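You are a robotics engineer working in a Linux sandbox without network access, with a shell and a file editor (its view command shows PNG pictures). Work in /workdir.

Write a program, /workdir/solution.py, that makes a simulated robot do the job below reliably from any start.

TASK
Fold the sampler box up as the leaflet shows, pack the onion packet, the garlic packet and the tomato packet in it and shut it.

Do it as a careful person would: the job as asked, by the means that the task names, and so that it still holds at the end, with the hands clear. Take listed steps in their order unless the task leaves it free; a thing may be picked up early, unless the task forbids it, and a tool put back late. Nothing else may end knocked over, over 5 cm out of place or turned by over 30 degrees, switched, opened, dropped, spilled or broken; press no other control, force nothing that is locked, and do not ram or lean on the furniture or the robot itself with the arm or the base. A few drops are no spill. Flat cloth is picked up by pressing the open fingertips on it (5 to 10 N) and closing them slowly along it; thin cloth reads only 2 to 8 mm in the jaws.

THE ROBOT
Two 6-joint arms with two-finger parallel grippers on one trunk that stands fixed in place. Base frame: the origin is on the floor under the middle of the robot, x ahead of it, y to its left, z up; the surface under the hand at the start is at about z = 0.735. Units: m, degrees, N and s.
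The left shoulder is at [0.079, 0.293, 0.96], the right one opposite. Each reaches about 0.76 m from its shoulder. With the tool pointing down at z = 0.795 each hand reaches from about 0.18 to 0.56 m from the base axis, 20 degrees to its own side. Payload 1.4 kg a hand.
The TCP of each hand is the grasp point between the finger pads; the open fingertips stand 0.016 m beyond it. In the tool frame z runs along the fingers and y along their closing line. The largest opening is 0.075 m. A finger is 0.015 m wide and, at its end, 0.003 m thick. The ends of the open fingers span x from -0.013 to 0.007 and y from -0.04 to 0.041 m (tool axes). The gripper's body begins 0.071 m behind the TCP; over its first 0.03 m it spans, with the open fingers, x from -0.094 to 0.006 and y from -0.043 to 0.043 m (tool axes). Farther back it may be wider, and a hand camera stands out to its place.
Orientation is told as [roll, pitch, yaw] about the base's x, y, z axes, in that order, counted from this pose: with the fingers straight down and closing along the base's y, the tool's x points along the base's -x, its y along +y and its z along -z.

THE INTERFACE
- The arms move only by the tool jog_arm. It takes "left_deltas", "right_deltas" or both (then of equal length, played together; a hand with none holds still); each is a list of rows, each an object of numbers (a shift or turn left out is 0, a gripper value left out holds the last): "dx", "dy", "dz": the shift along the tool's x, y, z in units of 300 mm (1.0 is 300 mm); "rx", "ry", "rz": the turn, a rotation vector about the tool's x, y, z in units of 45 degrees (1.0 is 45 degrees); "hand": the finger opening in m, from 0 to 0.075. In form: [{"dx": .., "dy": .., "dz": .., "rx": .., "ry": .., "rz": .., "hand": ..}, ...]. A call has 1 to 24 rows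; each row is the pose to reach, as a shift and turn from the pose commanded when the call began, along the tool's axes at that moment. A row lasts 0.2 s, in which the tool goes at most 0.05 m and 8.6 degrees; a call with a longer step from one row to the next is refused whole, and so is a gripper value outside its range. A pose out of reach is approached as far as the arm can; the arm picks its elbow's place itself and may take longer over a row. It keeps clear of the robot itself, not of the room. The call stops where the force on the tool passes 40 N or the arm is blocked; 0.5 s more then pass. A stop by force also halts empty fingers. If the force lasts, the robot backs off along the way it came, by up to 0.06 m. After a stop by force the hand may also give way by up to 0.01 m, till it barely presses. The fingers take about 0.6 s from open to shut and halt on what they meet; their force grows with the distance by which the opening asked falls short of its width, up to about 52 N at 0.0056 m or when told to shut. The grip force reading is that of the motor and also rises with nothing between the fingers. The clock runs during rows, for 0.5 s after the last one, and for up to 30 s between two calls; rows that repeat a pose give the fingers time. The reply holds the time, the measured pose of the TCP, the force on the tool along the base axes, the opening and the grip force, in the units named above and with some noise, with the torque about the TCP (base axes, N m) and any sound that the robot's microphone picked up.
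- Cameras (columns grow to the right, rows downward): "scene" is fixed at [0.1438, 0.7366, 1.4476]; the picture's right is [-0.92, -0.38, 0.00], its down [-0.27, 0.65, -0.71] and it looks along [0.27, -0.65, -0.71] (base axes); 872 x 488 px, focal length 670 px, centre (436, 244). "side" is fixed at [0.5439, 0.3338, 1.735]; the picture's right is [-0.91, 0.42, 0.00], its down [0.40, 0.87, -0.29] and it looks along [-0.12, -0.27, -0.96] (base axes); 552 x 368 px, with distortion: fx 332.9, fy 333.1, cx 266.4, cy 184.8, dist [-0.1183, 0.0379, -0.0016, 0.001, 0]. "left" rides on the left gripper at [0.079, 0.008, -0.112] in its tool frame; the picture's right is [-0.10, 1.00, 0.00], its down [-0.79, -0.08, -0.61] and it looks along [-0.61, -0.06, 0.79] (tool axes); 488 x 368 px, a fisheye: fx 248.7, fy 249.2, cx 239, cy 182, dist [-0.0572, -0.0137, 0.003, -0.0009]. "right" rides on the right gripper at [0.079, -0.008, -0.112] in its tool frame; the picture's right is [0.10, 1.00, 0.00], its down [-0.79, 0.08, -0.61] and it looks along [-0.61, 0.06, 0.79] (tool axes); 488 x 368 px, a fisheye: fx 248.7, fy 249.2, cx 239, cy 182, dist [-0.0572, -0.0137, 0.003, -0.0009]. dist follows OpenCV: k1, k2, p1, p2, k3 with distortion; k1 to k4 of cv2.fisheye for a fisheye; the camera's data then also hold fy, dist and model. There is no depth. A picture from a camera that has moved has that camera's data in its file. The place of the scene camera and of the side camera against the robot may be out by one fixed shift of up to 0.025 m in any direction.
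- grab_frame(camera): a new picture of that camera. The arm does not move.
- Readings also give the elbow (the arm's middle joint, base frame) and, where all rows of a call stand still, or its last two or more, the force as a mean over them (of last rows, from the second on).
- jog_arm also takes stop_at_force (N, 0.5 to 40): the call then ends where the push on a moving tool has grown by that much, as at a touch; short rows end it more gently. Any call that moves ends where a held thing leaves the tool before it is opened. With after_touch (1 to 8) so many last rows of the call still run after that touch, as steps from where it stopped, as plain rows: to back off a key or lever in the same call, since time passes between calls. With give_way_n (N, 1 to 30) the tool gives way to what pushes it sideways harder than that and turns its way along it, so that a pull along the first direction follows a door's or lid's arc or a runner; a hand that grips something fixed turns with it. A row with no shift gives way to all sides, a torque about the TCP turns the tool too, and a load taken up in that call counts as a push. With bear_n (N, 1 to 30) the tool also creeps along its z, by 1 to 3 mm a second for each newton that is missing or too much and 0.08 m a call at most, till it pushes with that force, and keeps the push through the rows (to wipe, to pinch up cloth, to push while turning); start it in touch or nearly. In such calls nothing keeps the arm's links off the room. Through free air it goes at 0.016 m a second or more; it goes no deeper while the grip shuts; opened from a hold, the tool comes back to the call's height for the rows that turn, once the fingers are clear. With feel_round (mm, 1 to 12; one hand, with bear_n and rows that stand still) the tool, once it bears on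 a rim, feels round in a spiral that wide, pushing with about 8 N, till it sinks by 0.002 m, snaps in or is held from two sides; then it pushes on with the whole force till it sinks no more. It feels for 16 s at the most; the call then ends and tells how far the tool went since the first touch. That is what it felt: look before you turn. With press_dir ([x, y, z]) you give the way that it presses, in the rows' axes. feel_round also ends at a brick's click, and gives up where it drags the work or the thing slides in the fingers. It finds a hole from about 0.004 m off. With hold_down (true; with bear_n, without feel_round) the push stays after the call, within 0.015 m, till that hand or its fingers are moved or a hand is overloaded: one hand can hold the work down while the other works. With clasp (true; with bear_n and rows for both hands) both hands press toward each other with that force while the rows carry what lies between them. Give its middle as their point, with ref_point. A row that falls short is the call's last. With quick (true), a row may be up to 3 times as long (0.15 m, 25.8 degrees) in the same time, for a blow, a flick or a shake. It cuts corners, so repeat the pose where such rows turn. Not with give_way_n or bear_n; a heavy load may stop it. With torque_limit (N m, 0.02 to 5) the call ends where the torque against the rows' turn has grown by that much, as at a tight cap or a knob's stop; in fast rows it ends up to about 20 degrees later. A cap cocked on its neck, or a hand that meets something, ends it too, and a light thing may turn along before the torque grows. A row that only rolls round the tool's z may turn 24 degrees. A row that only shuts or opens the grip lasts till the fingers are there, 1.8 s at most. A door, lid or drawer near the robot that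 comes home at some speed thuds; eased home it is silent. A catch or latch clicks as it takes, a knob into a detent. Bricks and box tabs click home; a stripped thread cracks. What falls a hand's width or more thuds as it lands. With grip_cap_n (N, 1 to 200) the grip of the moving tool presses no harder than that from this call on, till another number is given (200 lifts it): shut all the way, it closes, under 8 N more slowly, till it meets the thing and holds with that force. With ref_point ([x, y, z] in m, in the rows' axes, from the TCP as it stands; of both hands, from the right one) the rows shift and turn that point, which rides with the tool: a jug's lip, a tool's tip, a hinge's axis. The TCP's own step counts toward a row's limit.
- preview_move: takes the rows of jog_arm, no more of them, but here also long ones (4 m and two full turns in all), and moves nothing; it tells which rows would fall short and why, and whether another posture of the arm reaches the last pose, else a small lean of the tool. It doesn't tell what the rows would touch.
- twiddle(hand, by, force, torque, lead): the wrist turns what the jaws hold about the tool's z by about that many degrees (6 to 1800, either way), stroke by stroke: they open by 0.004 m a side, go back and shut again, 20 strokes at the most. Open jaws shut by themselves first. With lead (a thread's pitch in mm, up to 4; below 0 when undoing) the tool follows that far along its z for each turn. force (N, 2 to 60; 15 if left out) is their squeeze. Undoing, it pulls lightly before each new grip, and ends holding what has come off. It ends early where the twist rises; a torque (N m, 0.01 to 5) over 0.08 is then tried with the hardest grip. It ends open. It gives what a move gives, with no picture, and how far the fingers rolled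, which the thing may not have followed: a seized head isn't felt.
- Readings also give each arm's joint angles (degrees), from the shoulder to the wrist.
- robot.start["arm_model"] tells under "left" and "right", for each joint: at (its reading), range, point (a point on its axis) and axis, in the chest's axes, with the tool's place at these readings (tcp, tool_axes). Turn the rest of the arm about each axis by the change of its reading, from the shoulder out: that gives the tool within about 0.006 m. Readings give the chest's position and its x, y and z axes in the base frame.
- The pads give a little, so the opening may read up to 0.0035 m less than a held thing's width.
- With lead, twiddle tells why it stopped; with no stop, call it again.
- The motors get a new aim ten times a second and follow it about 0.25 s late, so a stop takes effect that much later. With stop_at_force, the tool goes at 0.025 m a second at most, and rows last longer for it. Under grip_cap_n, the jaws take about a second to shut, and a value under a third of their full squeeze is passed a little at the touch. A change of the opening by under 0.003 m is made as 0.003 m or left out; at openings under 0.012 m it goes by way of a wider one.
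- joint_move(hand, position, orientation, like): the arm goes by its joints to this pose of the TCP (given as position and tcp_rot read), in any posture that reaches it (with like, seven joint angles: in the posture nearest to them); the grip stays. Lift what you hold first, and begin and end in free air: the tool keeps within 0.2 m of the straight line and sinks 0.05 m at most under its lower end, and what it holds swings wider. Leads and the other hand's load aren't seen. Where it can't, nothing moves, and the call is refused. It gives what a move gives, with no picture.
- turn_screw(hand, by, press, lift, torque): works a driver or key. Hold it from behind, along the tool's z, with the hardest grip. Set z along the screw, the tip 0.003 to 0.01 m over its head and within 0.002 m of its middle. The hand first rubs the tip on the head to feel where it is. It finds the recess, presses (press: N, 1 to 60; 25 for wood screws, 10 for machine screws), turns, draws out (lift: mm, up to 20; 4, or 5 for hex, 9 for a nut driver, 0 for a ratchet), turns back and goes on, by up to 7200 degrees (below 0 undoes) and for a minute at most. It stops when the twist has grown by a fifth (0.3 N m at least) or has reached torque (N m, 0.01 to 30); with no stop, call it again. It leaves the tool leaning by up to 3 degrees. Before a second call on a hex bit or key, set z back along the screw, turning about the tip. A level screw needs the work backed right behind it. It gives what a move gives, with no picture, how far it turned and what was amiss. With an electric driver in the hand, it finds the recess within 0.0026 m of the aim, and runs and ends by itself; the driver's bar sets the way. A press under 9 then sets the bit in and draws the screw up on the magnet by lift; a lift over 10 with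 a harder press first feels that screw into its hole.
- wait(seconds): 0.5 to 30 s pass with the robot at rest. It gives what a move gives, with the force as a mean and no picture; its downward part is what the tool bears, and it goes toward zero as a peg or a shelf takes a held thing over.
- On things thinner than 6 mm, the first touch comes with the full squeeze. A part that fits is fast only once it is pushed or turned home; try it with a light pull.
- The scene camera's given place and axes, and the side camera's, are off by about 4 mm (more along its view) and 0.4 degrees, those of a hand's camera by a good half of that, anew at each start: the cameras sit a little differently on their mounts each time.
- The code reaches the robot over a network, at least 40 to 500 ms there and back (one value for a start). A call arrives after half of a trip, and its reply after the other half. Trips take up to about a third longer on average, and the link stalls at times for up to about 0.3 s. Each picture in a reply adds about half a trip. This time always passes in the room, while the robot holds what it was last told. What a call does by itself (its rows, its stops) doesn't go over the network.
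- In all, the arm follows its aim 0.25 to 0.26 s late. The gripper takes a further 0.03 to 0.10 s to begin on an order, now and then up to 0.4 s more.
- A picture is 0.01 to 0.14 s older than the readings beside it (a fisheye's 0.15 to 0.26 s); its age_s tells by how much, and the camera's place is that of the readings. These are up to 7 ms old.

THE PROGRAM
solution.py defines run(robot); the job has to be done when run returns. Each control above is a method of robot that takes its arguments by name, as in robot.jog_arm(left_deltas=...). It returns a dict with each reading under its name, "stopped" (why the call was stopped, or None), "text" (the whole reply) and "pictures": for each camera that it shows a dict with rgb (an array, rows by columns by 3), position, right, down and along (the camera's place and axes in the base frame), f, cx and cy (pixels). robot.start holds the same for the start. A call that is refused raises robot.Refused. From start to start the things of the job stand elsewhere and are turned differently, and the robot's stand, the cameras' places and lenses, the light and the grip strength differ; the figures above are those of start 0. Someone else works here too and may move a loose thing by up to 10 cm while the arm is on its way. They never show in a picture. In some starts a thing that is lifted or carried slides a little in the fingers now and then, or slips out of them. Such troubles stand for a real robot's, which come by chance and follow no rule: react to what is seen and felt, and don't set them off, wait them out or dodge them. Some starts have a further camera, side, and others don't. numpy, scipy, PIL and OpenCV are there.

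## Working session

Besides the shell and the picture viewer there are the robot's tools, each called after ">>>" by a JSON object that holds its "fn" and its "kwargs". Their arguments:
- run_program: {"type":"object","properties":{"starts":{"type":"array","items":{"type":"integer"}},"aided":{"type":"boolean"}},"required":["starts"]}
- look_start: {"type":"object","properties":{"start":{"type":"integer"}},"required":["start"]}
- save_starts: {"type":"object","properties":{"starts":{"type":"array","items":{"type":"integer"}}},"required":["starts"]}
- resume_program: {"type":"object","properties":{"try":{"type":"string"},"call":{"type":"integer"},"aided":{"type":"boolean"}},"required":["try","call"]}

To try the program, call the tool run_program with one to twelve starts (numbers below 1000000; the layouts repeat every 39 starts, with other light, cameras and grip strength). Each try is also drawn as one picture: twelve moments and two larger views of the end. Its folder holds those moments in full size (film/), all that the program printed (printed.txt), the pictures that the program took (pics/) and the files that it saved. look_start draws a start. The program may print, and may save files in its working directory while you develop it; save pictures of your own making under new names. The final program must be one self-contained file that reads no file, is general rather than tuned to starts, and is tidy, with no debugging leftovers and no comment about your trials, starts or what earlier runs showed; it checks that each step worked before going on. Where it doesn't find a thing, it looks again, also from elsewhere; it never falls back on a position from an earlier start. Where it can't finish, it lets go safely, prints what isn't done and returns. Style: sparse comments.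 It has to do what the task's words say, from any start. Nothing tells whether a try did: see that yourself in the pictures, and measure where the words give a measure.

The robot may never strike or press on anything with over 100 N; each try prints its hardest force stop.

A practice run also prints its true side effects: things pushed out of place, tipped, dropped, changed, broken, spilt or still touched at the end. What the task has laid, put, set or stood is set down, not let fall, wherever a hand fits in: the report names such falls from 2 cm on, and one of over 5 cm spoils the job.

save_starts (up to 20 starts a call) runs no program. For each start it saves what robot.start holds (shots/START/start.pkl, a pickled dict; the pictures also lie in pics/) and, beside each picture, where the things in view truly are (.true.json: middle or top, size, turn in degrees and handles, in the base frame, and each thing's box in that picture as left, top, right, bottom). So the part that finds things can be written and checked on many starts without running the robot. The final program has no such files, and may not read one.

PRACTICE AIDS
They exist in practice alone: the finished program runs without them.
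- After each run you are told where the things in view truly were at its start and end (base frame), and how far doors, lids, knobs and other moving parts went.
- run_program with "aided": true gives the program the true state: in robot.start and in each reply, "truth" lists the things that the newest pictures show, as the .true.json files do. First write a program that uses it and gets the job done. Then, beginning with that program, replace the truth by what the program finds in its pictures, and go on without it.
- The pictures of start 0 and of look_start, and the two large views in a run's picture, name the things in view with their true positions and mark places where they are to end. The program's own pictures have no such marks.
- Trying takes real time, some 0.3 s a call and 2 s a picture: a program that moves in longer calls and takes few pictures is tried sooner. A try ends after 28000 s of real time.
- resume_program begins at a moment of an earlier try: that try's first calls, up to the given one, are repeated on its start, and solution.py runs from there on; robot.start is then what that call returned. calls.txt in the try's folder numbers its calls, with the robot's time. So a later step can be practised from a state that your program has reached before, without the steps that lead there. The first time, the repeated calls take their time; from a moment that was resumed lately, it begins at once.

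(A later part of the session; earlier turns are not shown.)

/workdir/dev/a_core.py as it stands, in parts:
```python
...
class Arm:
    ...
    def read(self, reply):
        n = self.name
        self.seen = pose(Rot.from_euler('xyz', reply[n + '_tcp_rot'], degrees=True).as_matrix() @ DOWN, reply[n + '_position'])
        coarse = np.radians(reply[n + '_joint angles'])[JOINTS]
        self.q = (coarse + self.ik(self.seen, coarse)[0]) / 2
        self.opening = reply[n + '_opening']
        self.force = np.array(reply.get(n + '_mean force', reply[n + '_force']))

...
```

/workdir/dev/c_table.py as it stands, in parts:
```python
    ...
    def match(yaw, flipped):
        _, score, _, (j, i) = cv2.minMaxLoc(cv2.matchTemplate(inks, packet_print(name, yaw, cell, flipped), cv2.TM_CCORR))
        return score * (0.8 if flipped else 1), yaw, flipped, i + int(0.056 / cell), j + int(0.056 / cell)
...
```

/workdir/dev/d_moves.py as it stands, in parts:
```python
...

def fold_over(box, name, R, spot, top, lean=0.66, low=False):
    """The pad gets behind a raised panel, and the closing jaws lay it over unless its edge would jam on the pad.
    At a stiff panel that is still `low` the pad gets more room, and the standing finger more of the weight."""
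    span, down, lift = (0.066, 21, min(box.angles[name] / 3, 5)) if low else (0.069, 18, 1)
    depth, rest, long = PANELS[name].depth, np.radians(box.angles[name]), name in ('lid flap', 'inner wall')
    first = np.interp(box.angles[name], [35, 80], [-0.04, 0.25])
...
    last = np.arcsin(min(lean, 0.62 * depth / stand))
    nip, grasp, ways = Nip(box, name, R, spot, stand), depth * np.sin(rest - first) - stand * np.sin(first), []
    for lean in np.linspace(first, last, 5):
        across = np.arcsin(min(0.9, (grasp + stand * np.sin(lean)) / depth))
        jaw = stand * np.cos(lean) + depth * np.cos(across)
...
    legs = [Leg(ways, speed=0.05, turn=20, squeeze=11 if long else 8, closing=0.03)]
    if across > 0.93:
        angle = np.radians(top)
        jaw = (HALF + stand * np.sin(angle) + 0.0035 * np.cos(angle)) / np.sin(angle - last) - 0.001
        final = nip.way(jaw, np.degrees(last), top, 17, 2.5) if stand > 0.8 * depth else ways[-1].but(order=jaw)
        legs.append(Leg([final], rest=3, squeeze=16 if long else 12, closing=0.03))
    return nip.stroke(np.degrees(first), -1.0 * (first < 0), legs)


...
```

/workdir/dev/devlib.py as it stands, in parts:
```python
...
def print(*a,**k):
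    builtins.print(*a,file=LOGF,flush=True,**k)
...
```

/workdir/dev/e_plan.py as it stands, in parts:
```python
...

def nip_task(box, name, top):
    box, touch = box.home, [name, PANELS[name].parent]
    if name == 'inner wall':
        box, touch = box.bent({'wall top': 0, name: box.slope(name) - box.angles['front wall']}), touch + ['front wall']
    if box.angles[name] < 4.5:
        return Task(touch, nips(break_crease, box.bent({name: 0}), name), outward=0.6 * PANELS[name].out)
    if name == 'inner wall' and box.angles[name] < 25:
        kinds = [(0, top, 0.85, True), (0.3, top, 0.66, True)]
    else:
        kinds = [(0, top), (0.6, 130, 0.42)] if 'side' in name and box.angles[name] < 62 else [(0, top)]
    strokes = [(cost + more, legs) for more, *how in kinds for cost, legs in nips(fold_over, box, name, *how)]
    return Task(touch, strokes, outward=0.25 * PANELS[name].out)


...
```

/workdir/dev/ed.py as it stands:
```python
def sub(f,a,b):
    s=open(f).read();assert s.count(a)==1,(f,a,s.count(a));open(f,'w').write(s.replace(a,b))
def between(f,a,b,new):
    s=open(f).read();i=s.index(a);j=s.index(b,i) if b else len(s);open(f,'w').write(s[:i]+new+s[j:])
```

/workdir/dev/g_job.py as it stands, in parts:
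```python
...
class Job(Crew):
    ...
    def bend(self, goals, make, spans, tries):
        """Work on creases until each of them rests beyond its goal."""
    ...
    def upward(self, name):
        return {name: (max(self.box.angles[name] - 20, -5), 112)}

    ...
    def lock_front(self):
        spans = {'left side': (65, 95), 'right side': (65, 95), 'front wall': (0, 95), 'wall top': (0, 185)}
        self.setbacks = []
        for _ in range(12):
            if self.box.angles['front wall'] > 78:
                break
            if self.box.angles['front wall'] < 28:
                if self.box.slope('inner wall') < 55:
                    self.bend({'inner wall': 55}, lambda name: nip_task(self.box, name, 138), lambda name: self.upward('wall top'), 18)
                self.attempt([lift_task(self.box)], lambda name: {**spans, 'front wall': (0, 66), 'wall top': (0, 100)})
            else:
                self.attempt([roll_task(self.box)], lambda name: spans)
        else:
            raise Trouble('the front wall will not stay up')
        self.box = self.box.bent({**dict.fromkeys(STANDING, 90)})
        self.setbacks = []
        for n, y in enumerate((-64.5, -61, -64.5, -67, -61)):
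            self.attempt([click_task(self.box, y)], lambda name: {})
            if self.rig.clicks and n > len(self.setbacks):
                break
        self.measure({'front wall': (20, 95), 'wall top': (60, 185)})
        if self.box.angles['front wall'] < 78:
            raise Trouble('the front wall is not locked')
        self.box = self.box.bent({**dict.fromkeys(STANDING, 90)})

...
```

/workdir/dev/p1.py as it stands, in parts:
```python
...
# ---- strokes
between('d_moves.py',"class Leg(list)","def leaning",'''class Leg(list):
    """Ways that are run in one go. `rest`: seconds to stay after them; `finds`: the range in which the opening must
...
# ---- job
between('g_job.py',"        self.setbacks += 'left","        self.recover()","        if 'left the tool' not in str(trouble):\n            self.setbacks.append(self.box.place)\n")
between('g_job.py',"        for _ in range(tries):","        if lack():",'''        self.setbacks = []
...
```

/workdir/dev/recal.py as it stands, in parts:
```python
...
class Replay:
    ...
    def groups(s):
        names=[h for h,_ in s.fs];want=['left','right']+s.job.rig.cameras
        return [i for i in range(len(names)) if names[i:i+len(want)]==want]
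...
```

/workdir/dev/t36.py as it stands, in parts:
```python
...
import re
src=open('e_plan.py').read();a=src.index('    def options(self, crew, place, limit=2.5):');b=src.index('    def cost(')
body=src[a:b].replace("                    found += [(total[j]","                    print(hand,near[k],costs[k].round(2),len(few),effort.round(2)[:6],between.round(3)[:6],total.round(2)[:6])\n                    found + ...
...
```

```bash
cd /workdir/runs; python3 - <<'E'
import glob,re
for d in sorted(glob.glob('088_*')+glob.glob('092_*')+glob.glob('094_*')+glob.glob('123_*')):
    try: L=open(d+'/log.txt').read().splitlines()
    except: continue
    last=None;seq=[];nn=0
    for l in L:
        m=re.match(r'  = T(\d+)/(\d+)',l)
        if m: last=m.groups();nn+=1
        m=re.match(r'  = LS\S+ RS\S+ F(\d+)/(\d+) T(\d+)/(\d+)',l)
        if m: seq.append('F%s,T%s'%(m[2],m[4]))
    if last: print(d,nn,'/'.join(last),len(seq),' '.join(seq))
E
```

```text
088_start10 7 65/64 2 F42,T33 F89,T85
088_start21 4 74/71 3 F48,T38 F50,T51 F89,T90
088_start22 4 69/67 3 F41,T32 F51,T49 F89,T82
088_start23 5 63/58 2 F43,T29 F89,T84
088_start27 11 66/57 24 F43,T31 F43,T31 F43,T31 F43,T31 F43,T31 F43,T31 F43,T31 F43,T31 F43,T31 F43,T31 F43,T31 F43,T31 F43,T31 F43,T31 F43,T31 F43,T31 F43,T31 F43,T31 F43,T31 F43,T31 F43,T31 F43,T31 F43,T31 F43,T31
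088_start28 5 68/35 2 F45,T30 F89,T82
088_start3 9 70/54 2 F40,T36 F89,T81
088_start37 4 74/71 2 F41,T32 F89,T84
088_start39 11 76/68 8 F0,T37 F0,T37 F0,T37 F0,T38 F0,T38 F0,T37 F48,T34 F89,T83
088_start7 4 71/64 2 F41,T35 F89,T83
088_start9 8 68/62 2 F43,T30 F90,T80
092_start41 4 73/70 2 F44,T42 F89,T85
092_start44 6 69/66 3 F43,T30 F51,T48 F89,T84
092_start52 8 65/64 4 F43,T29 F49,T51 F51,T51 F89,T83
092_start55 6 67/60 4 F42,T30 F51,T55 F52,T52 F89,T89
092_start57 4 72/8 3 F44,T7 F51,T34 F90,T80
092_start58 6 69/64 2 F42,T44 F90,T77
092_start61 3 74/6 4 F37,T5 F53,T14 F53,T33 F89,T81
092_start62 6 69/62 3 F40,T32 F51,T54 F89,T89
092_start63 5 68/63 3 F44,T31 F51,T46 F89,T83
092_start66 7 67/64 3 F40,T32 F51,T41 F89,T83
092_start76 4 72/70 2 F45,T26 F90,T76
092_start78 3 71/12 4 F40,T10 F52,T16 F52,T38 F90,T79
094_start120 7 67/67 3 F43,T29 F50,T36 F89,T84
094_start173 10 57/54 4 F40,T32 F51,T54 F52,T53 F89,T87
094_start176 6 68/69 3 F40,T33 F51,T48 F89,T83
094_start177 4 74/10 5 F36,T9 F53,T10 F53,T12 F53,T33 F90,T79
094_start181 5 67/64 2 F42,T29 F89,T83
094_start182 4 69/46 2 F44,T33 F89,T83
094_start184 4 74/69 6 F44,T24 F51,T42 F51,T33 F53,T42 F53,T42 F90,T80
094_start185 7 70/67 3 F39,T32 F50,T51 F89,T86
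094_start186 10 68/62 2 F46,T34 F89,T84
094_start187 5 67/62 2 F43,T41 F89,T84
094_start188 6 70/62 2 F40,T33 F89,T83
094_start189 8 70/58 5 F42,T30 F50,T55 F52,T52 F52,T52 F89,T88
123_start173 7 71/19 3 F43,T16 F51,T19 F90,T81
123_start186 3 71/20 5 F39,T19 F52,T23 F53,T34 F53,T39 F90,T79
123_start22 5 67/60 2 F44,T29 F89,T83
123_start27 6 57/21 3 F41,T21 F52,T32 F90,T72
123_start3 8 62/61 2 F43,T28 F89,T86
123_start39 4 63/63 4 F47,T25 F51,T47 F51,T47 F89,T82
123_start400031 8 77/19 4 F41,T18 F52,T26 F52,T33 F90,T80
123_start52 7 69/17 3 F43,T13 F51,T34 F89,T86
123_start66 8 70/63 3 F41,T31 F51,T42 F89,T83
```

```bash
cd /workdir/dev; python3 - <<'E'
from ed import sub
sub('e_plan.py', "def nip_task(box, name, top):", "def nip_task(box, name, top, stalled=False):")
sub('e_plan.py', "    if name == 'inner wall' and box.angles[name] < 25:\n", "    if stalled and 8 < box.angles[name] < 25:\n")
sub('d_moves.py', "(0.066, 21, min(box.angles[name] / 3, 5)) if low else", "(0.066, 21, min(box.angles[name] / 3, 5)) if stiff else")
sub('d_moves.py', "lean=0.66, low=False):", "lean=0.66, stiff=False):")
sub('d_moves.py', "At a stiff panel that is still `low` the pad gets more room, and the standing finger more of the weight.", "At a `stiff` crease the pad gets more room, and the standing finger more of the weight.")
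sub('g_job.py', """                    self.bend({'inner wall': 55}, lambda name: nip_task(self.box, name, 138), lambda name: self.upward('wall top'), 18)
""", """                    self.bend({'inner wall': 55}, lambda name: nip_task(self.box, name, 138, len(self.setbacks) > 1),
                              lambda name: self.upward('wall top'), 18)
""")
E
grep -n "def nip_task" -A14 e_plan.py; cat [a-g]_*.py > ../solution.py && python3 unused.py; cp ../solution.py ../final_124.py; diff ../final_111.py ../solution.py
```

```text
148:def nip_task(box, name, top, stalled=False):
149-    box, touch = box.home, [name, PANELS[name].parent]
150-    if name == 'inner wall':
151-        box, touch = box.bent({'wall top': 0, name: box.slope(name) - box.angles['front wall']}), touch + ['front wall']
152-    if box.angles[name] < 4.5:
153-        return Task(touch, nips(break_crease, box.bent({name: 0}), name), outward=0.6 * PANELS[name].out)
154-    if stalled and 8 < box.angles[name] < 25:
155-        kinds = [(0, top, 0.85, True), (0.3, top, 0.66, True)]
156-    else:
157-        kinds = [(0, top), (0.6, 130, 0.42)] if 'side' in name and box.angles[name] < 62 else [(0, top)]
158-    strokes = [(cost + more, legs) for more, *how in kinds for cost, legs in nips(fold_over, box, name, *how)]
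159-    return Task(touch, strokes, outward=0.25 * PANELS[name].out)
160-
161-
162-def ear_task(box, name, top):
unused arg closed rig 1198
unused arg clicked arm 1201
longest [149, 152, 153, 153, 154, 154, 154, 155, 156, 157]
['            self.logs = logs = np.log(cv2.GaussianBlur(self.rgb.astype(np.float32), (0, 0), 0.7) + 4)', 'def packet_print(name, yaw, cell, flipped):', '        _, score, _, (j, i) = cv2.minMaxLoc(cv2.matchTemplate(inks, packet_print(name, yaw, cell, flipped), cv2.TM_CCORR))', "            print('Stopped: %s. Not done: %s.' % (amiss, ', '.join(left.__name__.replace('_', ' ') for left in steps[n:])))", "    print('The box is folded, packed and shut.')"]
296,298c296,301
<                 for arm in self.arms.values():
<                     arm.let_go()
<                 raise Trouble(amiss)
---
>                 self.break_off(amiss)
> 
>     def break_off(self, reason):
>         for arm in self.arms.values():
>             arm.let_go()
>         raise Trouble(reason)
348a352,353
>         """Under a heavy load the robot may ease off without a word, which resets its commanded poses."""
>         before = {h: np.linalg.norm(arm.force) for h, arm in self.arms.items()}
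349a355,356
>         if any(np.linalg.norm(arm.force) < before[h] - 12 for h, arm in self.arms.items()):
>             self.break_off('the robot has eased off')
1072,1073c1079,1082
< def fold_over(box, name, R, spot, top, lean=0.66):
<     """The pad gets behind a raised panel, and the closing jaws lay it over unless its edge would jam on the pad."""
---
> def fold_over(box, name, R, spot, top, lean=0.66, stiff=False):
>     """The pad gets behind a raised panel, and the closing jaws lay it over unless its edge would jam on the pad.
>     At a `stiff` crease the pad gets more room, and the standing finger more of the weight."""
>     span, down, lift = (0.066, 21, min(box.angles[name] / 3, 5)) if stiff else (0.069, 18, 1)
1076c1085
<     stand = min(0.05, (0.069 - depth * np.cos(rest - first)) / np.cos(first))
---
>     stand = min(0.05, (span - depth * np.cos(rest - first)) / np.cos(first))
1082c1091
<         ways.append(nip.way(jaw, np.degrees(lean), np.degrees(lean + across), 18, 2.5, 1, order=jaw - 0.006))
---
>         ways.append(nip.way(jaw, np.degrees(lean), np.degrees(lean + across), down, 2.5, lift if ways else 1, order=jaw - 0.006))
1480c1489
< def nip_task(box, name, top):
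---
> def nip_task(box, name, top, stalled=False):
1486,1487c1495,1500
<     milder = nips(fold_over, box, name, 130, 0.42) if 'side' in name and box.angles[name] < 62 else []
<     return Task(touch, nips(fold_over, box, name, top) + [(cost + 0.6, legs) for cost, legs in milder], outward=0.25 * PANELS[name].out)
---
>     if stalled and 8 < box.angles[name] < 25:
>         kinds = [(0, top, 0.85, True), (0.3, top, 0.66, True)]
>     else:
>         kinds = [(0, top), (0.6, 130, 0.42)] if 'side' in name and box.angles[name] < 62 else [(0, top)]
>     strokes = [(cost + more, legs) for more, *how in kinds for cost, legs in nips(fold_over, box, name, *how)]
>     return Task(touch, strokes, outward=0.25 * PANELS[name].out)
1738a1752,1754
>         for arm in arms:
>             if arm.synced and np.greater(gap(arm.tool, arm.goal), (0.02, 5)).any():
>                 self.rig.jump(arm.name, arm.goal)
1987a2004,2007
>     def crowded(self):
>         """Whether the box, which creeps under the strokes, has come up against something and could be led away."""
>         return bool(handles(self.box)) and self.table.at(self.table.room, self.box.cloud()).min() < 0.008
> 
1993c2013
<             now = min(task.cost(self, self.box.place) for task in tasks) + self.ill_luck(self.box.place) / 4
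---
>             now = min(task.cost(self, self.box.place) for task in tasks) + self.ill_luck(self.box.place) / 4 + 0.9 * self.crowded()
2036c2056
<         self.setbacks = []
---
>         self.setbacks, best = [], lack()
2038,2039c2058
<             before, setbacks = lack(), len(self.setbacks)
<             if not before:
---
>             if not lack():
2041,2043c2060,2063
<             self.attempt([make(name) for name in before], spans)
<             if len(lack()) < len(before) or sum(lack().values()) < sum(before.values()) - 2.5:
<                 self.setbacks = []
---
>             setbacks = len(self.setbacks)
>             self.attempt([make(name) for name in lack()], spans)
>             if len(lack()) < len(best) or sum(lack().values()) < sum(best.values()) - 2.5:
>                 self.setbacks, best = [], lack()
2070c2090,2091
<                     self.bend({'inner wall': 55}, lambda name: nip_task(self.box, name, 138), lambda name: self.upward('wall top'), 18)
---
>                     self.bend({'inner wall': 55}, lambda name: nip_task(self.box, name, 138, len(self.setbacks) > 1),
>                               lambda name: self.upward('wall top'), 18)
```

>>> {"fn": "run_program", "kwargs": {"starts": [500019,500022,500025,500028,500031,500034,500037,500040,500043,500046,500049,500052]}}

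```text
start 500019: the program ran to its end; ended at 1670 s after 1143 calls; force stops 0; side effects: none; picture: runs/124_start500019/film.png
truly, at the start (base frame, m): sampler box middle [0.281, 0.179, 0.736], turned -93.0 degrees; onion packet middle [0.278, -0.117, 0.751], turned 18.0 degrees; sampler box inside top [0.283, 0.179, 0.738], turned -93.0 degrees; garlic packet middle [0.36, -0.085, 0.751], turned 21.0 degrees; tomato packet middle [0.442, -0.053, 0.751], turned 24.0 degrees; packet tray middle [0.36, -0.085, 0.74], turned -69.0 degrees; sampler box back wall middle [0.374, 0.174, 0.736], turned to -0.0 degrees (shut 90.0, open 0.0); sampler box right back ear middle [0.366, 0.054, 0.736], turned to 0.0 degrees (shut 90.0, open 0.0); sampler box right side middle [0.274, 0.059, 0.736], turned to 0.0 degrees (shut 90.0, open 0.0); sampler box front wall middle [0.188, 0.184, 0.736], turned to -0.0 degrees (shut 90.0, open 0.0); sampler box left side middle [0.288, 0.299, 0.736], turned to 0.0 degrees (shut 90.0, open 0.0); sampler box wall top middle [0.161, 0.186, 0.736], turned to -0.0 degrees (shut 90.0, open 0.0); sampler box right front ear middle [0.179, 0.064, 0.736], turned to -0.0 degrees (shut 90.0, open 0.0); sampler box left back ear middle [0.38, 0.293, 0.736], turned to 0.0 degrees (shut 90.0, open 0.0); sampler box lid middle [0.461, 0.169, 0.736], turned to -0.0 degrees (shut 90.0, open 0.0); sampler box right lid wing middle [0.458, 0.059, 0.736], turned to 0.0 degrees (shut 90.0, open 0.0)
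truly, at the end (base frame, m): sampler box inside top [0.325, 0.091, 0.738], turned 16.0 degrees; sampler box back wall middle [0.306, 0.157, 0.76], turned to 87.5 degrees (shut 90.0, open 0.0); sampler box lid middle [0.324, 0.096, 0.781], turned to 94.9 degrees (shut 90.0, open 0.0); sampler box right side middle [0.418, 0.116, 0.76], turned to 89.7 degrees (shut 90.0, open 0.0); sampler box left lid wing middle [0.237, 0.069, 0.763], turned to 95.6 degrees (shut 90.0, open 0.0); packet tray middle [0.36, -0.085, 0.74], turned -69.0 degrees; sampler box left side middle [0.233, 0.063, 0.76], turned to 89.7 degrees (shut 90.0, open 0.0); sampler box wall top middle [0.344, 0.026, 0.783], turned to 91.5 degrees (shut 90.0, open 0.0); sampler box inner wall middle [0.343, 0.03, 0.76], turned to 87.6 degrees (shut 90.0, open 0.0); sampler box front wall middle [0.345, 0.023, 0.76], turned to 89.4 degrees (shut 90.0, open 0.0)
truly, parts that move: sampler box back wall turns from 90 (shut) to 0 (open) degrees: -0 at the start, -3.7 to 90.6 on the way, 87.5 at the end; sampler box right back ear turns from 90 (shut) to 0 (open) degrees: 0 at the start, -7.1 to 158 on the way, 89.4 at the end; sampler box right side turns from 90 (shut) to 0 (open) degrees: 0 at the start, 0 to 139.5 on the way, 89.7 at the end; sampler box front wall turns from 90 (shut) to 0 (open) degrees: -0 at the start, -0.2 to 93.4 on the way, 89.4 at the end; sampler box left side turns from 90 (shut) to 0 (open) degrees: 0 at the start, 0 to 138 on the way, 89.7 at the end; sampler box wall top turns from 90 (shut) to 0 (open) degrees: -0 at the start, -0.1 to 114.2 on the way, 91.5 at the end; sampler box right front ear turns from 90 (shut) to 0 (open) degrees: -0 at the start, -6.9 to 123.3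 on the way, 89.6 at the end; sampler box left back ear turns from 90 (shut) to 0 (open) degrees: 0 at the start, -5.1 to 163.1 on the way, 89.4 at the end
The box is folded, packed and shut.

start 500022: the program ran to its end; ended at 2142 s after 1360 calls; force stops 0; side effects: none; picture: runs/124_start500022/film.png
truly, at the start (base frame, m): sampler box middle [0.476, -0.072, 0.736], turned -36.0 degrees; onion packet middle [0.53, -0.349, 0.751], turned 15.0 degrees; sampler box inside top [0.477, -0.07, 0.738], turned -36.0 degrees; garlic packet middle [0.613, -0.322, 0.751], turned 18.0 degrees; tomato packet middle [0.697, -0.295, 0.751], turned 21.0 degrees; sampler box left side middle [0.378, -0.001, 0.736], turned to 0.0 degrees (shut 90.0, open 0.0); sampler box inner wall middle [0.39, -0.19, 0.736], turned to 0.0 degrees (shut 90.0, open 0.0); sampler box left front ear middle [0.323, -0.078, 0.736], turned to -0.0 degrees (shut 90.0, open 0.0); sampler box wall top middle [0.405, -0.168, 0.736], turned to -0.0 degrees (shut 90.0, open 0.0); sampler box left back ear middle [0.433, 0.073, 0.736], turned to 0.0 degrees (shut 90.0, open 0.0); sampler box front wall middle [0.421, -0.147, 0.736], turned to -0.0 degrees (shut 90.0, open 0.0); sampler box right front ear middle [0.517, -0.219, 0.736], turned to -0.0 degrees (shut 90.0, open 0.0); sampler box left lid wing middle [0.495, 0.141, 0.736], turned to 0.0 degrees (shut 90.0, open 0.0); sampler box back wall middle [0.53, 0.003, 0.736], turned to -0.0 degrees (shut 90.0, open 0.0); sampler box right side middle [0.573, -0.142, 0.736], turned to 0.0 degrees (shut 90.0, open 0.0); sampler box lid middle [0.582, 0.074, 0.736], turned to -0.0 degrees (shut 90.0, open 0.0)
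truly, at the end (base frame, m): sampler box inside top [0.416, 0.03, 0.738], turned -161.0 degrees; sampler box wall top middle [0.393, 0.094, 0.783], turned to 90.7 degrees (shut 90.0, open 0.0); sampler box front wall middle [0.392, 0.097, 0.76], turned to 89.4 degrees (shut 90.0, open 0.0); sampler box inner wall middle [0.394, 0.091, 0.76], turned to 88.5 degrees (shut 90.0, open 0.0); sampler box lid flap middle [0.396, 0.086, 0.758], turned to 84.4 degrees (shut 90.0, open 0.0); sampler box lid middle [0.417, 0.025, 0.78], turned to 95.2 degrees (shut 90.0, open 0.0); sampler box right side middle [0.324, 0.0, 0.76], turned to 89.7 degrees (shut 90.0, open 0.0); sampler box right lid wing middle [0.332, -0.003, 0.763], turned to 95.8 degrees (shut 90.0, open 0.0); sampler box left side middle [0.506, 0.064, 0.76], turned to 89.7 degrees (shut 90.0, open 0.0); packet tray middle [0.613, -0.322, 0.74], turned -72.0 degrees; sampler box back wall middle [0.438, -0.034, 0.76], turned to 87.5 degrees (shut 90.0, open 0.0)
truly, parts that move: sampler box left side turns from 90 (shut) to 0 (open) degrees: 0 at the start, 0 to 145.4 on the way, 89.7 at the end; sampler box inner wall turns from 90 (shut) to 0 (open) degrees: 0 at the start, -6.8 to 110.2 on the way, 88.5 at the end; sampler box left front ear turns from 90 (shut) to 0 (open) degrees: -0 at the start, -20 to 123.7 on the way, 89.6 at the end; sampler box wall top turns from 90 (shut) to 0 (open) degrees: -0 at the start, -0.2 to 140.4 on the way, 90.7 at the end; sampler box left back ear turns from 90 (shut) to 0 (open) degrees: 0 at the start, -20.3 to 166.4 on the way, 89.3 at the end; sampler box front wall turns from 90 (shut) to 0 (open) degrees: -0 at the start, -0.6 to 92.5 on the way, 89.4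 at the end; sampler box right front ear turns from 90 (shut) to 0 (open) degrees: -0 at the start, -6.4 to 124.9 on the way, 89.6 at the end; sampler box left lid wing turns from 90 (shut) to 0 (open) degrees: 0 at the start, 0 to 164.3 on the way, 94.6 at the end
The box is folded, packed and shut.

start 500025: the program ran to its end; ended at 1668 s after 1129 calls; force stops 0; side effects: none; picture: runs/124_start500025/film.png
truly, at the start (base frame, m): sampler box middle [0.41, 0.226, 0.736], turned -56.0 degrees; onion packet middle [0.43, -0.067, 0.751], turned -137.0 degrees; sampler box inside top [0.411, 0.227, 0.738], turned -56.0 degrees; garlic packet middle [0.369, -0.131, 0.751], turned -134.0 degrees; tomato packet middle [0.309, -0.194, 0.751], turned -131.0 degrees; packet tray middle [0.369, -0.131, 0.74], turned 136.0 degrees; sampler box inner wall middle [0.289, 0.144, 0.736], turned to 0.0 degrees (shut 90.0, open 0.0); sampler box wall top middle [0.311, 0.158, 0.736], turned to -0.0 degrees (shut 90.0, open 0.0); sampler box front wall middle [0.333, 0.174, 0.736], turned to -0.0 degrees (shut 90.0, open 0.0); sampler box right front ear middle [0.399, 0.073, 0.736], turned to -0.0 degrees (shut 90.0, open 0.0); sampler box left front ear middle [0.264, 0.272, 0.736], turned to -0.0 degrees (shut 90.0, open 0.0); sampler box right side middle [0.478, 0.126, 0.736], turned to 0.0 degrees (shut 90.0, open 0.0); sampler box left side middle [0.343, 0.325, 0.736], turned to 0.0 degrees (shut 90.0, open 0.0); sampler box back wall middle [0.487, 0.278, 0.736], turned to -0.0 degrees (shut 90.0, open 0.0); sampler box right back ear middle [0.554, 0.178, 0.736], turned to 0.0 degrees (shut 90.0, open 0.0); sampler box left back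 ear middle [0.419, 0.377, 0.736], turned to 0.0 degrees (shut 90.0, open 0.0)
truly, at the end (base frame, m): sampler box middle [0.348, 0.082, 0.736], turned 33.0 degrees; sampler box inside top [0.347, 0.084, 0.738], turned 33.0 degrees; sampler box back wall middle [0.31, 0.141, 0.76], turned to 88.4 degrees (shut 90.0, open 0.0); packet tray middle [0.369, -0.131, 0.74], turned 136.0 degrees; sampler box lid middle [0.345, 0.088, 0.78], turned to 94.5 degrees (shut 90.0, open 0.0); sampler box right side middle [0.429, 0.135, 0.76], turned to 89.7 degrees (shut 90.0, open 0.0); sampler box left lid wing middle [0.268, 0.035, 0.763], turned to 87.8 degrees (shut 90.0, open 0.0); sampler box wall top middle [0.384, 0.027, 0.784], turned to 90.4 degrees (shut 90.0, open 0.0); sampler box left side middle [0.267, 0.03, 0.76], turned to 89.7 degrees (shut 90.0, open 0.0); sampler box lid flap middle [0.38, 0.034, 0.758], turned to 85.3 degrees (shut 90.0, open 0.0); sampler box inner wall middle [0.382, 0.03, 0.76], turned to 88.7 degrees (shut 90.0, open 0.0); sampler box front wall middle [0.386, 0.024, 0.76], turned to 89.4 degrees (shut 90.0, open 0.0)
truly, parts that move: sampler box inner wall turns from 90 (shut) to 0 (open) degrees: 0 at the start, -7.8 to 111.7 on the way, 88.7 at the end; sampler box wall top turns from 90 (shut) to 0 (open) degrees: -0 at the start, -0 to 109.2 on the way, 90.4 at the end; sampler box front wall turns from 90 (shut) to 0 (open) degrees: -0 at the start, -1 to 93 on the way, 89.4 at the end; sampler box right front ear turns from 90 (shut) to 0 (open) degrees: -0 at the start, -8.7 to 122.5 on the way, 89.6 at the end; sampler box left front ear turns from 90 (shut) to 0 (open) degrees: -0 at the start, -26.1 to 124.3 on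 the way, 89.6 at the end; sampler box right side turns from 90 (shut) to 0 (open) degrees: 0 at the start, 0 to 140.4 on the way, 89.7 at the end; sampler box left side turns from 90 (shut) to 0 (open) degrees: 0 at the start, 0 to 147.7 on the way, 89.7 at the end; sampler box back wall turns from 90 (shut) to 0 (open) degrees: -0 at the start, -1.2 to 90.6 on the way, 88.4 at the end
The box is folded, packed and shut.

start 500028: the program ran to its end; ended at 1887 s after 1343 calls; force stops 1, the hardest at 40 N; side effects: none; picture: runs/124_start500028/film.png
truly, at the start (base frame, m): sampler box middle [0.366, 0.162, 0.736], turned -31.0 degrees; onion packet middle [0.348, -0.134, 0.751], turned 17.0 degrees; sampler box inside top [0.367, 0.164, 0.738], turned -31.0 degrees; garlic packet middle [0.431, -0.104, 0.751], turned 20.0 degrees; tomato packet middle [0.514, -0.074, 0.751], turned 23.0 degrees; packet tray middle [0.431, -0.104, 0.74], turned -70.0 degrees; sampler box left side middle [0.262, 0.223, 0.736], turned to 0.0 degrees (shut 90.0, open 0.0); sampler box left front ear middle [0.214, 0.142, 0.736], turned to -0.0 degrees (shut 90.0, open 0.0); sampler box front wall middle [0.319, 0.082, 0.736], turned to -0.0 degrees (shut 90.0, open 0.0); sampler box wall top middle [0.305, 0.059, 0.736], turned to -0.0 degrees (shut 90.0, open 0.0); sampler box inner wall middle [0.292, 0.037, 0.736], turned to 0.0 degrees (shut 90.0, open 0.0); sampler box left back ear middle [0.309, 0.303, 0.736], turned to 0.0 degrees (shut 90.0, open 0.0); sampler box back wall middle [0.413, 0.242, 0.736], turned to -0.0 degrees (shut 90.0, open 0.0); sampler box right front ear middle [0.421, 0.02, 0.736], turned to -0.0 degrees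 (shut 90.0, open 0.0); sampler box right side middle [0.469, 0.101, 0.736], turned to 0.0 degrees (shut 90.0, open 0.0); sampler box left lid wing middle [0.364, 0.376, 0.736], turned to 0.0 degrees (shut 90.0, open 0.0)
truly, at the end (base frame, m): sampler box inside top [0.334, 0.095, 0.738], turned 21.0 degrees; sampler box back wall middle [0.309, 0.159, 0.76], turned to 87.5 degrees (shut 90.0, open 0.0); sampler box lid middle [0.332, 0.1, 0.78], turned to 95.4 degrees (shut 90.0, open 0.0); sampler box right lid wing middle [0.418, 0.131, 0.762], turned to 91.7 degrees (shut 90.0, open 0.0); sampler box right side middle [0.425, 0.128, 0.76], turned to 90.2 degrees (shut 90.0, open 0.0); sampler box left lid wing middle [0.248, 0.065, 0.762], turned to 93.5 degrees (shut 90.0, open 0.0); packet tray middle [0.431, -0.104, 0.74], turned -70.0 degrees; sampler box left side middle [0.244, 0.058, 0.76], turned to 89.8 degrees (shut 90.0, open 0.0); sampler box wall top middle [0.358, 0.032, 0.783], turned to 91.0 degrees (shut 90.0, open 0.0); sampler box lid flap middle [0.355, 0.039, 0.758], turned to 84.2 degrees (shut 90.0, open 0.0); sampler box inner wall middle [0.357, 0.035, 0.76], turned to 88.1 degrees (shut 90.0, open 0.0); sampler box front wall middle [0.36, 0.029, 0.76], turned to 89.4 degrees (shut 90.0, open 0.0)
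truly, parts that move: sampler box left side turns from 90 (shut) to 0 (open) degrees: 0 at the start, 0 to 137.7 on the way, 89.8 at the end; sampler box left front ear turns from 90 (shut) to 0 (open) degrees: -0 at the start, -4.3 to 125.9 on the way, 89.6 at the end; sampler box front wall turns from 90 (shut) to 0 (open) degrees: -0 at the start, -0.2 to 94.4 on the way, 89.4 at the end; sampler box wall top turns from 90 (shut) to 0 (open) degrees: -0 at the start, -0.4 to 97.8 on the way, 91 at the end; sampler box inner wall turns from 90 (shut) to 0 (open) degrees: 0 at the start, -12.8 to 111 on the way, 88.1 at the end; sampler box left back ear turns from 90 (shut) to 0 (open) degrees: 0 at the start, -4.5 to 160.4 on the way, 89.4 at the end; sampler box back wall turns from 90 (shut) to 0 (open) degrees: -0 at the start, -1.9 to 90.6 on the way, 87.5 at the end; sampler box right front ear turns from 90 (shut) to 0 (open) degrees: -0 at the start, -4.1 to 123.6 on the way, 89.6 at the end
The box is folded, packed and shut.

start 500031: the program ran to its end; ended at 2530 s after 1601 calls; force stops 0; side effects: none; picture: runs/124_start500031/film.png
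truly, at the start (base frame, m): sampler box middle [0.357, 0.224, 0.736], turned -102.0 degrees; onion packet middle [0.334, -0.236, 0.751], turned 106.0 degrees; sampler box inside top [0.359, 0.224, 0.738], turned -102.0 degrees; garlic packet middle [0.305, -0.153, 0.751], turned 109.0 degrees; tomato packet middle [0.277, -0.07, 0.751], turned 112.0 degrees; packet tray middle [0.305, -0.153, 0.74], turned 19.0 degrees; sampler box front wall middle [0.266, 0.243, 0.736], turned to -0.0 degrees (shut 90.0, open 0.0); sampler box wall top middle [0.24, 0.248, 0.736], turned to -0.0 degrees (shut 90.0, open 0.0); sampler box inner wall middle [0.214, 0.253, 0.736], turned to 0.0 degrees (shut 90.0, open 0.0); sampler box right side middle [0.333, 0.106, 0.736], turned to 0.0 degrees (shut 90.0, open 0.0); sampler box left side middle [0.381, 0.342, 0.736], turned to 0.0 degrees (shut 90.0, open 0.0); sampler box back wall middle [0.448, 0.205, 0.736], turned to -0.0 degrees (shut 90.0, open 0.0); sampler box right front ear middle [0.24, 0.125, 0.736], turned to -0.0 degrees (shut 90.0, open 0.0); sampler box left front ear middle [0.288, 0.361, 0.736], turned to -0.0 degrees (shut 90.0, open 0.0); sampler box right back ear middle [0.423, 0.088, 0.736], turned to 0.0 degrees (shut 90.0, open 0.0); sampler box left back ear middle [0.471, 0.323, 0.736], turned to 0.0 degrees (shut 90.0, open 0.0)
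truly, at the end (base frame, m): sampler box middle [0.484, 0.046, 0.736], turned 1.0 degrees; sampler box inside top [0.484, 0.047, 0.738], turned 1.0 degrees; packet tray middle [0.305, -0.152, 0.74], turned 19.0 degrees; sampler box left back ear middle [0.412, 0.11, 0.76], turned to 89.5 degrees (shut 90.0, open 0.0); sampler box back wall middle [0.482, 0.116, 0.76], turned to 87.5 degrees (shut 90.0, open 0.0); sampler box left lid wing middle [0.393, 0.049, 0.762], turned to 94.6 degrees (shut 90.0, open 0.0); sampler box left side middle [0.387, 0.044, 0.76], turned to 89.7 degrees (shut 90.0, open 0.0); sampler box lid middle [0.483, 0.053, 0.78], turned to 95.4 degrees (shut 90.0, open 0.0); sampler box left front ear middle [0.417, -0.021, 0.76], turned to 89.6 degrees (shut 90.0, open 0.0); sampler box wall top middle [0.485, -0.02, 0.784], turned to 89.0 degrees (shut 90.0, open 0.0); sampler box front wall middle [0.485, -0.024, 0.76], turned to 89.4 degrees (shut 90.0, open 0.0); sampler box inner wall middle [0.485, -0.016, 0.761], turned to 90.2 degrees (shut 90.0, open 0.0); sampler box lid flap middle [0.485, -0.012, 0.758], turned to 84.2 degrees (shut 90.0, open 0.0)
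truly, parts that move: sampler box front wall turns from 90 (shut) to 0 (open) degrees: -0 at the start, -0.2 to 93.4 on the way, 89.4 at the end; sampler box wall top turns from 90 (shut) to 0 (open) degrees: -0 at the start, -0 to 110.9 on the way, 89 at the end; sampler box inner wall turns from 90 (shut) to 0 (open) degrees: 0 at the start, -7.6 to 111.1 on the way, 90.2 at the end; sampler box right side turns from 90 (shut) to 0 (open) degrees: 0 at the start, 0 to 138 on the way, 89.7 at the end; sampler box left side turns from 90 (shut) to 0 (open) degrees: 0 at the start, 0 to 139.5 on the way, 89.7 at the end; sampler box back wall turns from 90 (shut) to 0 (open) degrees: -0 at the start, -3.9 to 90.6 on the way, 87.5 at the end; sampler box right front ear turns from 90 (shut) to 0 (open) degrees: -0 at the start, -4.9 to 124 on the way, 89.6 at the end; sampler box left front ear turns from 90 (shut) to 0 (open) degrees: -0 at the start, -6.8 to 124.4 on the way, 89.6 at the end
The box is folded, packed and shut.

start 500034: the program ran to its end; ended at 1654 s after 1152 calls; force stops 0; side effects: none; picture: runs/124_start500034/film.png
truly, at the start (base frame, m): sampler box middle [0.465, 0.069, 0.736], turned -36.0 degrees; onion packet middle [0.5, -0.256, 0.751], turned 172.0 degrees; sampler box inside top [0.466, 0.071, 0.738], turned -36.0 degrees; garlic packet middle [0.412, -0.248, 0.751], turned 175.0 degrees; tomato packet middle [0.324, -0.24, 0.751], turned 178.0 degrees; packet tray middle [0.412, -0.248, 0.74], turned 85.0 degrees; sampler box left front ear middle [0.312, 0.064, 0.736], turned to -0.0 degrees (shut 90.0, open 0.0); sampler box inner wall middle [0.379, -0.048, 0.736], turned to 0.0 degrees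 (shut 90.0, open 0.0); sampler box left side middle [0.368, 0.141, 0.736], turned to 0.0 degrees (shut 90.0, open 0.0); sampler box wall top middle [0.394, -0.027, 0.736], turned to -0.0 degrees (shut 90.0, open 0.0); sampler box front wall middle [0.41, -0.005, 0.736], turned to -0.0 degrees (shut 90.0, open 0.0); sampler box right front ear middle [0.506, -0.078, 0.736], turned to -0.0 degrees (shut 90.0, open 0.0); sampler box left back ear middle [0.423, 0.215, 0.736], turned to 0.0 degrees (shut 90.0, open 0.0); sampler box back wall middle [0.52, 0.144, 0.736], turned to -0.0 degrees (shut 90.0, open 0.0); sampler box right side middle [0.562, -0.002, 0.736], turned to 0.0 degrees (shut 90.0, open 0.0); sampler box left lid wing middle [0.485, 0.282, 0.736], turned to 0.0 degrees (shut 90.0, open 0.0)
truly, at the end (base frame, m): sampler box inside top [0.381, 0.071, 0.738], turned -2.0 degrees; packet tray middle [0.412, -0.248, 0.74], turned 85.0 degrees; sampler box back wall middle [0.383, 0.14, 0.76], turned to 87.5 degrees (shut 90.0, open 0.0); sampler box lid middle [0.381, 0.077, 0.78], turned to 95.4 degrees (shut 90.0, open 0.0); sampler box left lid wing middle [0.291, 0.077, 0.762], turned to 94.5 degrees (shut 90.0, open 0.0); sampler box left side middle [0.284, 0.072, 0.76], turned to 89.7 degrees (shut 90.0, open 0.0); sampler box right side middle [0.478, 0.067, 0.76], turned to 89.7 degrees (shut 90.0, open 0.0); sampler box wall top middle [0.379, 0.003, 0.783], turned to 93.5 degrees (shut 90.0, open 0.0); sampler box inner wall middle [0.379, 0.007, 0.76], turned to 85.6 degrees (shut 90.0, open 0.0); sampler box front wall middle [0.379, 0.0, 0.76], turned to 89.4 degrees (shut 90.0, open 0.0)
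truly, parts that move: sampler box left front ear turns from 90 (shut) to 0 (open) degrees: -0 at the start, -6.9 to 124.3 on the way, 89.6 at the end; sampler box inner wall turns from 90 (shut) to 0 (open) degrees: 0 at the start, -7.2 to 105.6 on the way, 85.6 at the end; sampler box left side turns from 90 (shut) to 0 (open) degrees: 0 at the start, 0 to 139.5 on the way, 89.7 at the end; sampler box wall top turns from 90 (shut) to 0 (open) degrees: -0 at the start, -0.4 to 116.1 on the way, 93.5 at the end; sampler box front wall turns from 90 (shut) to 0 (open) degrees: -0 at the start, -4.4 to 94.1 on the way, 89.4 at the end; sampler box right front ear turns from 90 (shut) to 0 (open) degrees: -0 at the start, -23.4 to 117.9 on the way, 89.6 at the end; sampler box left back ear turns from 90 (shut) to 0 (open) degrees: 0 at the start, -7.1 to 165.4 on the way, 89.4 at the end; sampler box back wall turns from 90 (shut) to 0 (open) degrees: -0 at the start, -0.7 to 90.6 on the way, 87.5 at the end
The box is folded, packed and shut.

start 500037: the program ran to its end; ended at 1413 s after 1012 calls; force stops 0; side effects: none; picture: runs/124_start500037/film.png
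truly, at the start (base frame, m): sampler box middle [0.332, 0.177, 0.736], turned -108.0 degrees; onion packet middle [0.377, -0.124, 0.751], turned -142.0 degrees; sampler box inside top [0.334, 0.177, 0.738], turned -108.0 degrees; garlic packet middle [0.311, -0.182, 0.751], turned -139.0 degrees; tomato packet middle [0.245, -0.24, 0.751], turned -136.0 degrees; sampler box back wall middle [0.42, 0.149, 0.736], turned to -0.0 degrees (shut 90.0, open 0.0); sampler box right side middle [0.295, 0.063, 0.736], turned to 0.0 degrees (shut 90.0, open 0.0); sampler box right back ear middle [0.383, 0.035, 0.736], turned to 0.0 degrees (shut 90.0, open 0.0); sampler box front wall middle [0.244, 0.206, 0.736], turned to -0.0 degrees (shut 90.0, open 0.0); packet tray middle [0.311, -0.182, 0.74], turned 131.0 degrees; sampler box left side middle [0.369, 0.292, 0.736], turned to 0.0 degrees (shut 90.0, open 0.0); sampler box lid middle [0.504, 0.122, 0.736], turned to -0.0 degrees (shut 90.0, open 0.0); sampler box left back ear middle [0.457, 0.263, 0.736], turned to 0.0 degrees (shut 90.0, open 0.0); sampler box wall top middle [0.218, 0.215, 0.736], turned to -0.0 degrees (shut 90.0, open 0.0); sampler box right front ear middle [0.205, 0.093, 0.736], turned to -0.0 degrees (shut 90.0, open 0.0); sampler box right lid wing middle [0.472, 0.017, 0.736], turned to 0.0 degrees (shut 90.0, open 0.0)
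truly, at the end (base frame, m): sampler box inside top [0.347, 0.084, 0.738], turned 29.0 degrees; packet tray middle [0.311, -0.182, 0.74], turned 131.0 degrees; sampler box back wall middle [0.313, 0.143, 0.76], turned to 87.5 degrees (shut 90.0, open 0.0); sampler box lid middle [0.344, 0.088, 0.781], turned to 95.1 degrees (shut 90.0, open 0.0); sampler box right side middle [0.432, 0.129, 0.76], turned to 89.7 degrees (shut 90.0, open 0.0); sampler box left lid wing middle [0.265, 0.041, 0.763], turned to 90.3 degrees (shut 90.0, open 0.0); sampler box left side middle [0.263, 0.035, 0.76], turned to 89.7 degrees (shut 90.0, open 0.0); sampler box wall top middle [0.38, 0.025, 0.783], turned to 90.9 degrees (shut 90.0, open 0.0); sampler box inner wall middle [0.378, 0.028, 0.76], turned to 88.2 degrees (shut 90.0, open 0.0); sampler box front wall middle [0.381, 0.022, 0.76], turned to 89.4 degrees (shut 90.0, open 0.0)
truly, parts that move: sampler box back wall turns from 90 (shut) to 0 (open) degrees: -0 at the start, -0.5 to 90.6 on the way, 87.5 at the end; sampler box right side turns from 90 (shut) to 0 (open) degrees: 0 at the start, 0 to 139.8 on the way, 89.7 at the end; sampler box right back ear turns from 90 (shut) to 0 (open) degrees: 0 at the start, -7.7 to 167.2 on the way, 89.4 at the end; sampler box front wall turns from 90 (shut) to 0 (open) degrees: -0 at the start, -1.4 to 93 on the way, 89.4 at the end; sampler box left side turns from 90 (shut) to 0 (open) degrees: 0 at the start, 0 to 140.9 on the way, 89.7 at the end; sampler box lid turns from 90 (shut) to 0 (open) degrees: -0 at the start, -1.1 to 95.1 on the way, 95.1 at the end; sampler box left back ear turns from 90 (shut) to 0 (open) degrees: 0 at the start, -10 to 161.6 on the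 way, 89.4 at the end; sampler box wall top turns from 90 (shut) to 0 (open) degrees: -0 at the start, -0 to 114.9 on the way, 90.9 at the end
The box is folded, packed and shut.

start 500040: the program ran to its end; ended at 1830 s after 1122 calls; force stops 0; side effects: none; picture: runs/124_start500040/film.png
truly, at the start (base frame, m): sampler box middle [0.428, 0.129, 0.736], turned -107.0 degrees; onion packet middle [0.428, -0.231, 0.751], turned 26.0 degrees; sampler box inside top [0.43, 0.128, 0.738], turned -107.0 degrees; garlic packet middle [0.505, -0.189, 0.751], turned 29.0 degrees; tomato packet middle [0.582, -0.146, 0.751], turned 32.0 degrees; sampler box right front ear middle [0.303, 0.041, 0.736], turned to -0.0 degrees (shut 90.0, open 0.0); sampler box inner wall middle [0.288, 0.17, 0.736], turned to -0.0 degrees (shut 90.0, open 0.0); sampler box wall top middle [0.313, 0.163, 0.736], turned to -0.0 degrees (shut 90.0, open 0.0); sampler box front wall middle [0.339, 0.155, 0.736], turned to -0.0 degrees (shut 90.0, open 0.0); sampler box right side middle [0.394, 0.013, 0.736], turned to 0.0 degrees (shut 90.0, open 0.0); sampler box right back ear middle [0.482, -0.013, 0.736], turned to 0.0 degrees (shut 90.0, open 0.0); sampler box left front ear middle [0.371, 0.271, 0.736], turned to -0.0 degrees (shut 90.0, open 0.0); packet tray middle [0.505, -0.189, 0.74], turned -61.0 degrees; sampler box back wall middle [0.517, 0.102, 0.736], turned to -0.0 degrees (shut 90.0, open 0.0); sampler box left side middle [0.462, 0.244, 0.736], turned to 0.0 degrees (shut 90.0, open 0.0); sampler box right lid wing middle [0.572, -0.029, 0.736], turned to 0.0 degrees (shut 90.0, open 0.0)
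truly, at the end (base frame, m): sampler box inside top [0.379, 0.077, 0.738], turned 0.0 degrees; sampler box back wall middle [0.38, 0.145, 0.76], turned to 87.5 degrees (shut 90.0, open 0.0); packet tray middle [0.505, -0.189, 0.74], turned -61.0 degrees; sampler box lid middle [0.379, 0.082, 0.78], turned to 95.3 degrees (shut 90.0, open 0.0); sampler box left lid wing middle [0.289, 0.081, 0.763], turned to 94.9 degrees (shut 90.0, open 0.0); sampler box left side middle [0.283, 0.076, 0.76], turned to 89.7 degrees (shut 90.0, open 0.0); sampler box wall top middle [0.379, 0.009, 0.783], turned to 91.4 degrees (shut 90.0, open 0.0); sampler box right side middle [0.476, 0.074, 0.76], turned to 89.7 degrees (shut 90.0, open 0.0); sampler box front wall middle [0.379, 0.006, 0.76], turned to 89.4 degrees (shut 90.0, open 0.0); sampler box inner wall middle [0.379, 0.013, 0.76], turned to 87.7 degrees (shut 90.0, open 0.0)
truly, parts that move: sampler box right front ear turns from 90 (shut) to 0 (open) degrees: -0 at the start, -6.8 to 124.3 on the way, 89.6 at the end; sampler box inner wall turns from 90 (shut) to 0 (open) degrees: -0 at the start, -2.7 to 110.2 on the way, 87.7 at the end; sampler box wall top turns from 90 (shut) to 0 (open) degrees: -0 at the start, -0 to 118.5 on the way, 91.4 at the end; sampler box front wall turns from 90 (shut) to 0 (open) degrees: -0 at the start, -0.2 to 90.9 on the way, 89.4 at the end; sampler box right side turns from 90 (shut) to 0 (open) degrees: 0 at the start, 0 to 139.5 on the way, 89.7 at the end; sampler box right back ear turns from 90 (shut) to 0 (open) degrees: 0 at the start, -7.1 to 166.1 on the way, 89.5 at the end; sampler box left front ear turns from 90 (shut) to 0 (open) degrees: -0 at the start, -6.7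 to 124.9 on the way, 89.6 at the end; sampler box back wall turns from 90 (shut) to 0 (open) degrees: -0 at the start, -3.5 to 90.6 on the way, 87.5 at the end
The box is folded, packed and shut.

start 500043: the program ran to its end; ended at 1967 s after 1060 calls; force stops 1, the hardest at 40 N; side effects: none; picture: runs/124_start500043/film.png
truly, at the start (base frame, m): sampler box middle [0.38, 0.166, 0.736], turned -109.0 degrees; onion packet middle [0.49, -0.259, 0.751], turned 44.0 degrees; sampler box inside top [0.381, 0.165, 0.738], turned -109.0 degrees; garlic packet middle [0.55, -0.194, 0.751], turned 47.0 degrees; tomato packet middle [0.609, -0.129, 0.751], turned 50.0 degrees; sampler box right side middle [0.34, 0.052, 0.736], turned to 0.0 degrees (shut 90.0, open 0.0); sampler box right front ear middle [0.25, 0.084, 0.736], turned to -0.0 degrees (shut 90.0, open 0.0); sampler box front wall middle [0.292, 0.197, 0.736], turned to -0.0 degrees (shut 90.0, open 0.0); sampler box wall top middle [0.267, 0.206, 0.736], turned to -0.0 degrees (shut 90.0, open 0.0); sampler box right back ear middle [0.427, 0.022, 0.736], turned to 0.0 degrees (shut 90.0, open 0.0); sampler box inner wall middle [0.242, 0.214, 0.736], turned to -0.0 degrees (shut 90.0, open 0.0); sampler box back wall middle [0.467, 0.135, 0.736], turned to -0.0 degrees (shut 90.0, open 0.0); sampler box left side middle [0.42, 0.279, 0.736], turned to 0.0 degrees (shut 90.0, open 0.0); sampler box right lid wing middle [0.516, 0.001, 0.736], turned to 0.0 degrees (shut 90.0, open 0.0); sampler box left front ear middle [0.33, 0.31, 0.736], turned to -0.0 degrees (shut 90.0, open 0.0); sampler box lid middle [0.55, 0.106, 0.736], turned to -0.0 degrees (shut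 90.0, open 0.0)
truly, at the end (base frame, m): sampler box inside top [0.406, 0.074, 0.738], turned 17.0 degrees; sampler box back wall middle [0.386, 0.139, 0.76], turned to 87.5 degrees (shut 90.0, open 0.0); sampler box lid middle [0.405, 0.079, 0.78], turned to 95.4 degrees (shut 90.0, open 0.0); sampler box left lid wing middle [0.317, 0.05, 0.762], turned to 87.9 degrees (shut 90.0, open 0.0); sampler box left side middle [0.315, 0.044, 0.76], turned to 90.7 degrees (shut 90.0, open 0.0); sampler box right lid wing middle [0.493, 0.105, 0.762], turned to 90.1 degrees (shut 90.0, open 0.0); sampler box right side middle [0.499, 0.101, 0.76], turned to 89.7 degrees (shut 90.0, open 0.0); packet tray middle [0.55, -0.194, 0.74], turned -43.0 degrees; sampler box wall top middle [0.427, 0.009, 0.783], turned to 91.2 degrees (shut 90.0, open 0.0); sampler box lid flap middle [0.424, 0.017, 0.758], turned to 84.2 degrees (shut 90.0, open 0.0); sampler box inner wall middle [0.426, 0.013, 0.76], turned to 87.9 degrees (shut 90.0, open 0.0); sampler box front wall middle [0.428, 0.006, 0.76], turned to 89.4 degrees (shut 90.0, open 0.0)
truly, parts that move: sampler box right side turns from 90 (shut) to 0 (open) degrees: 0 at the start, 0 to 139.5 on the way, 89.7 at the end; sampler box right front ear turns from 90 (shut) to 0 (open) degrees: -0 at the start, -6.9 to 123.6 on the way, 89.6 at the end; sampler box front wall turns from 90 (shut) to 0 (open) degrees: -0 at the start, -5.1 to 93.6 on the way, 89.4 at the end; sampler box wall top turns from 90 (shut) to 0 (open) degrees: -0 at the start, -0.5 to 110.6 on the way, 91.2 at the end; sampler box right back ear turns from 90 (shut) to 0 (open) degrees: 0 at the start, -7.1 to 161.5 on the way, 89.5 at the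 end; sampler box inner wall turns from 90 (shut) to 0 (open) degrees: -0 at the start, -7.6 to 110.5 on the way, 87.9 at the end; sampler box back wall turns from 90 (shut) to 0 (open) degrees: -0 at the start, -4.1 to 90.7 on the way, 87.5 at the end; sampler box left side turns from 90 (shut) to 0 (open) degrees: 0 at the start, 0 to 140.1 on the way, 90.7 at the end
The box is folded, packed and shut.

start 500046: the program ran to its end; ended at 2562 s after 1716 calls; force stops 0; side effects: none; picture: runs/124_start500046/film.png
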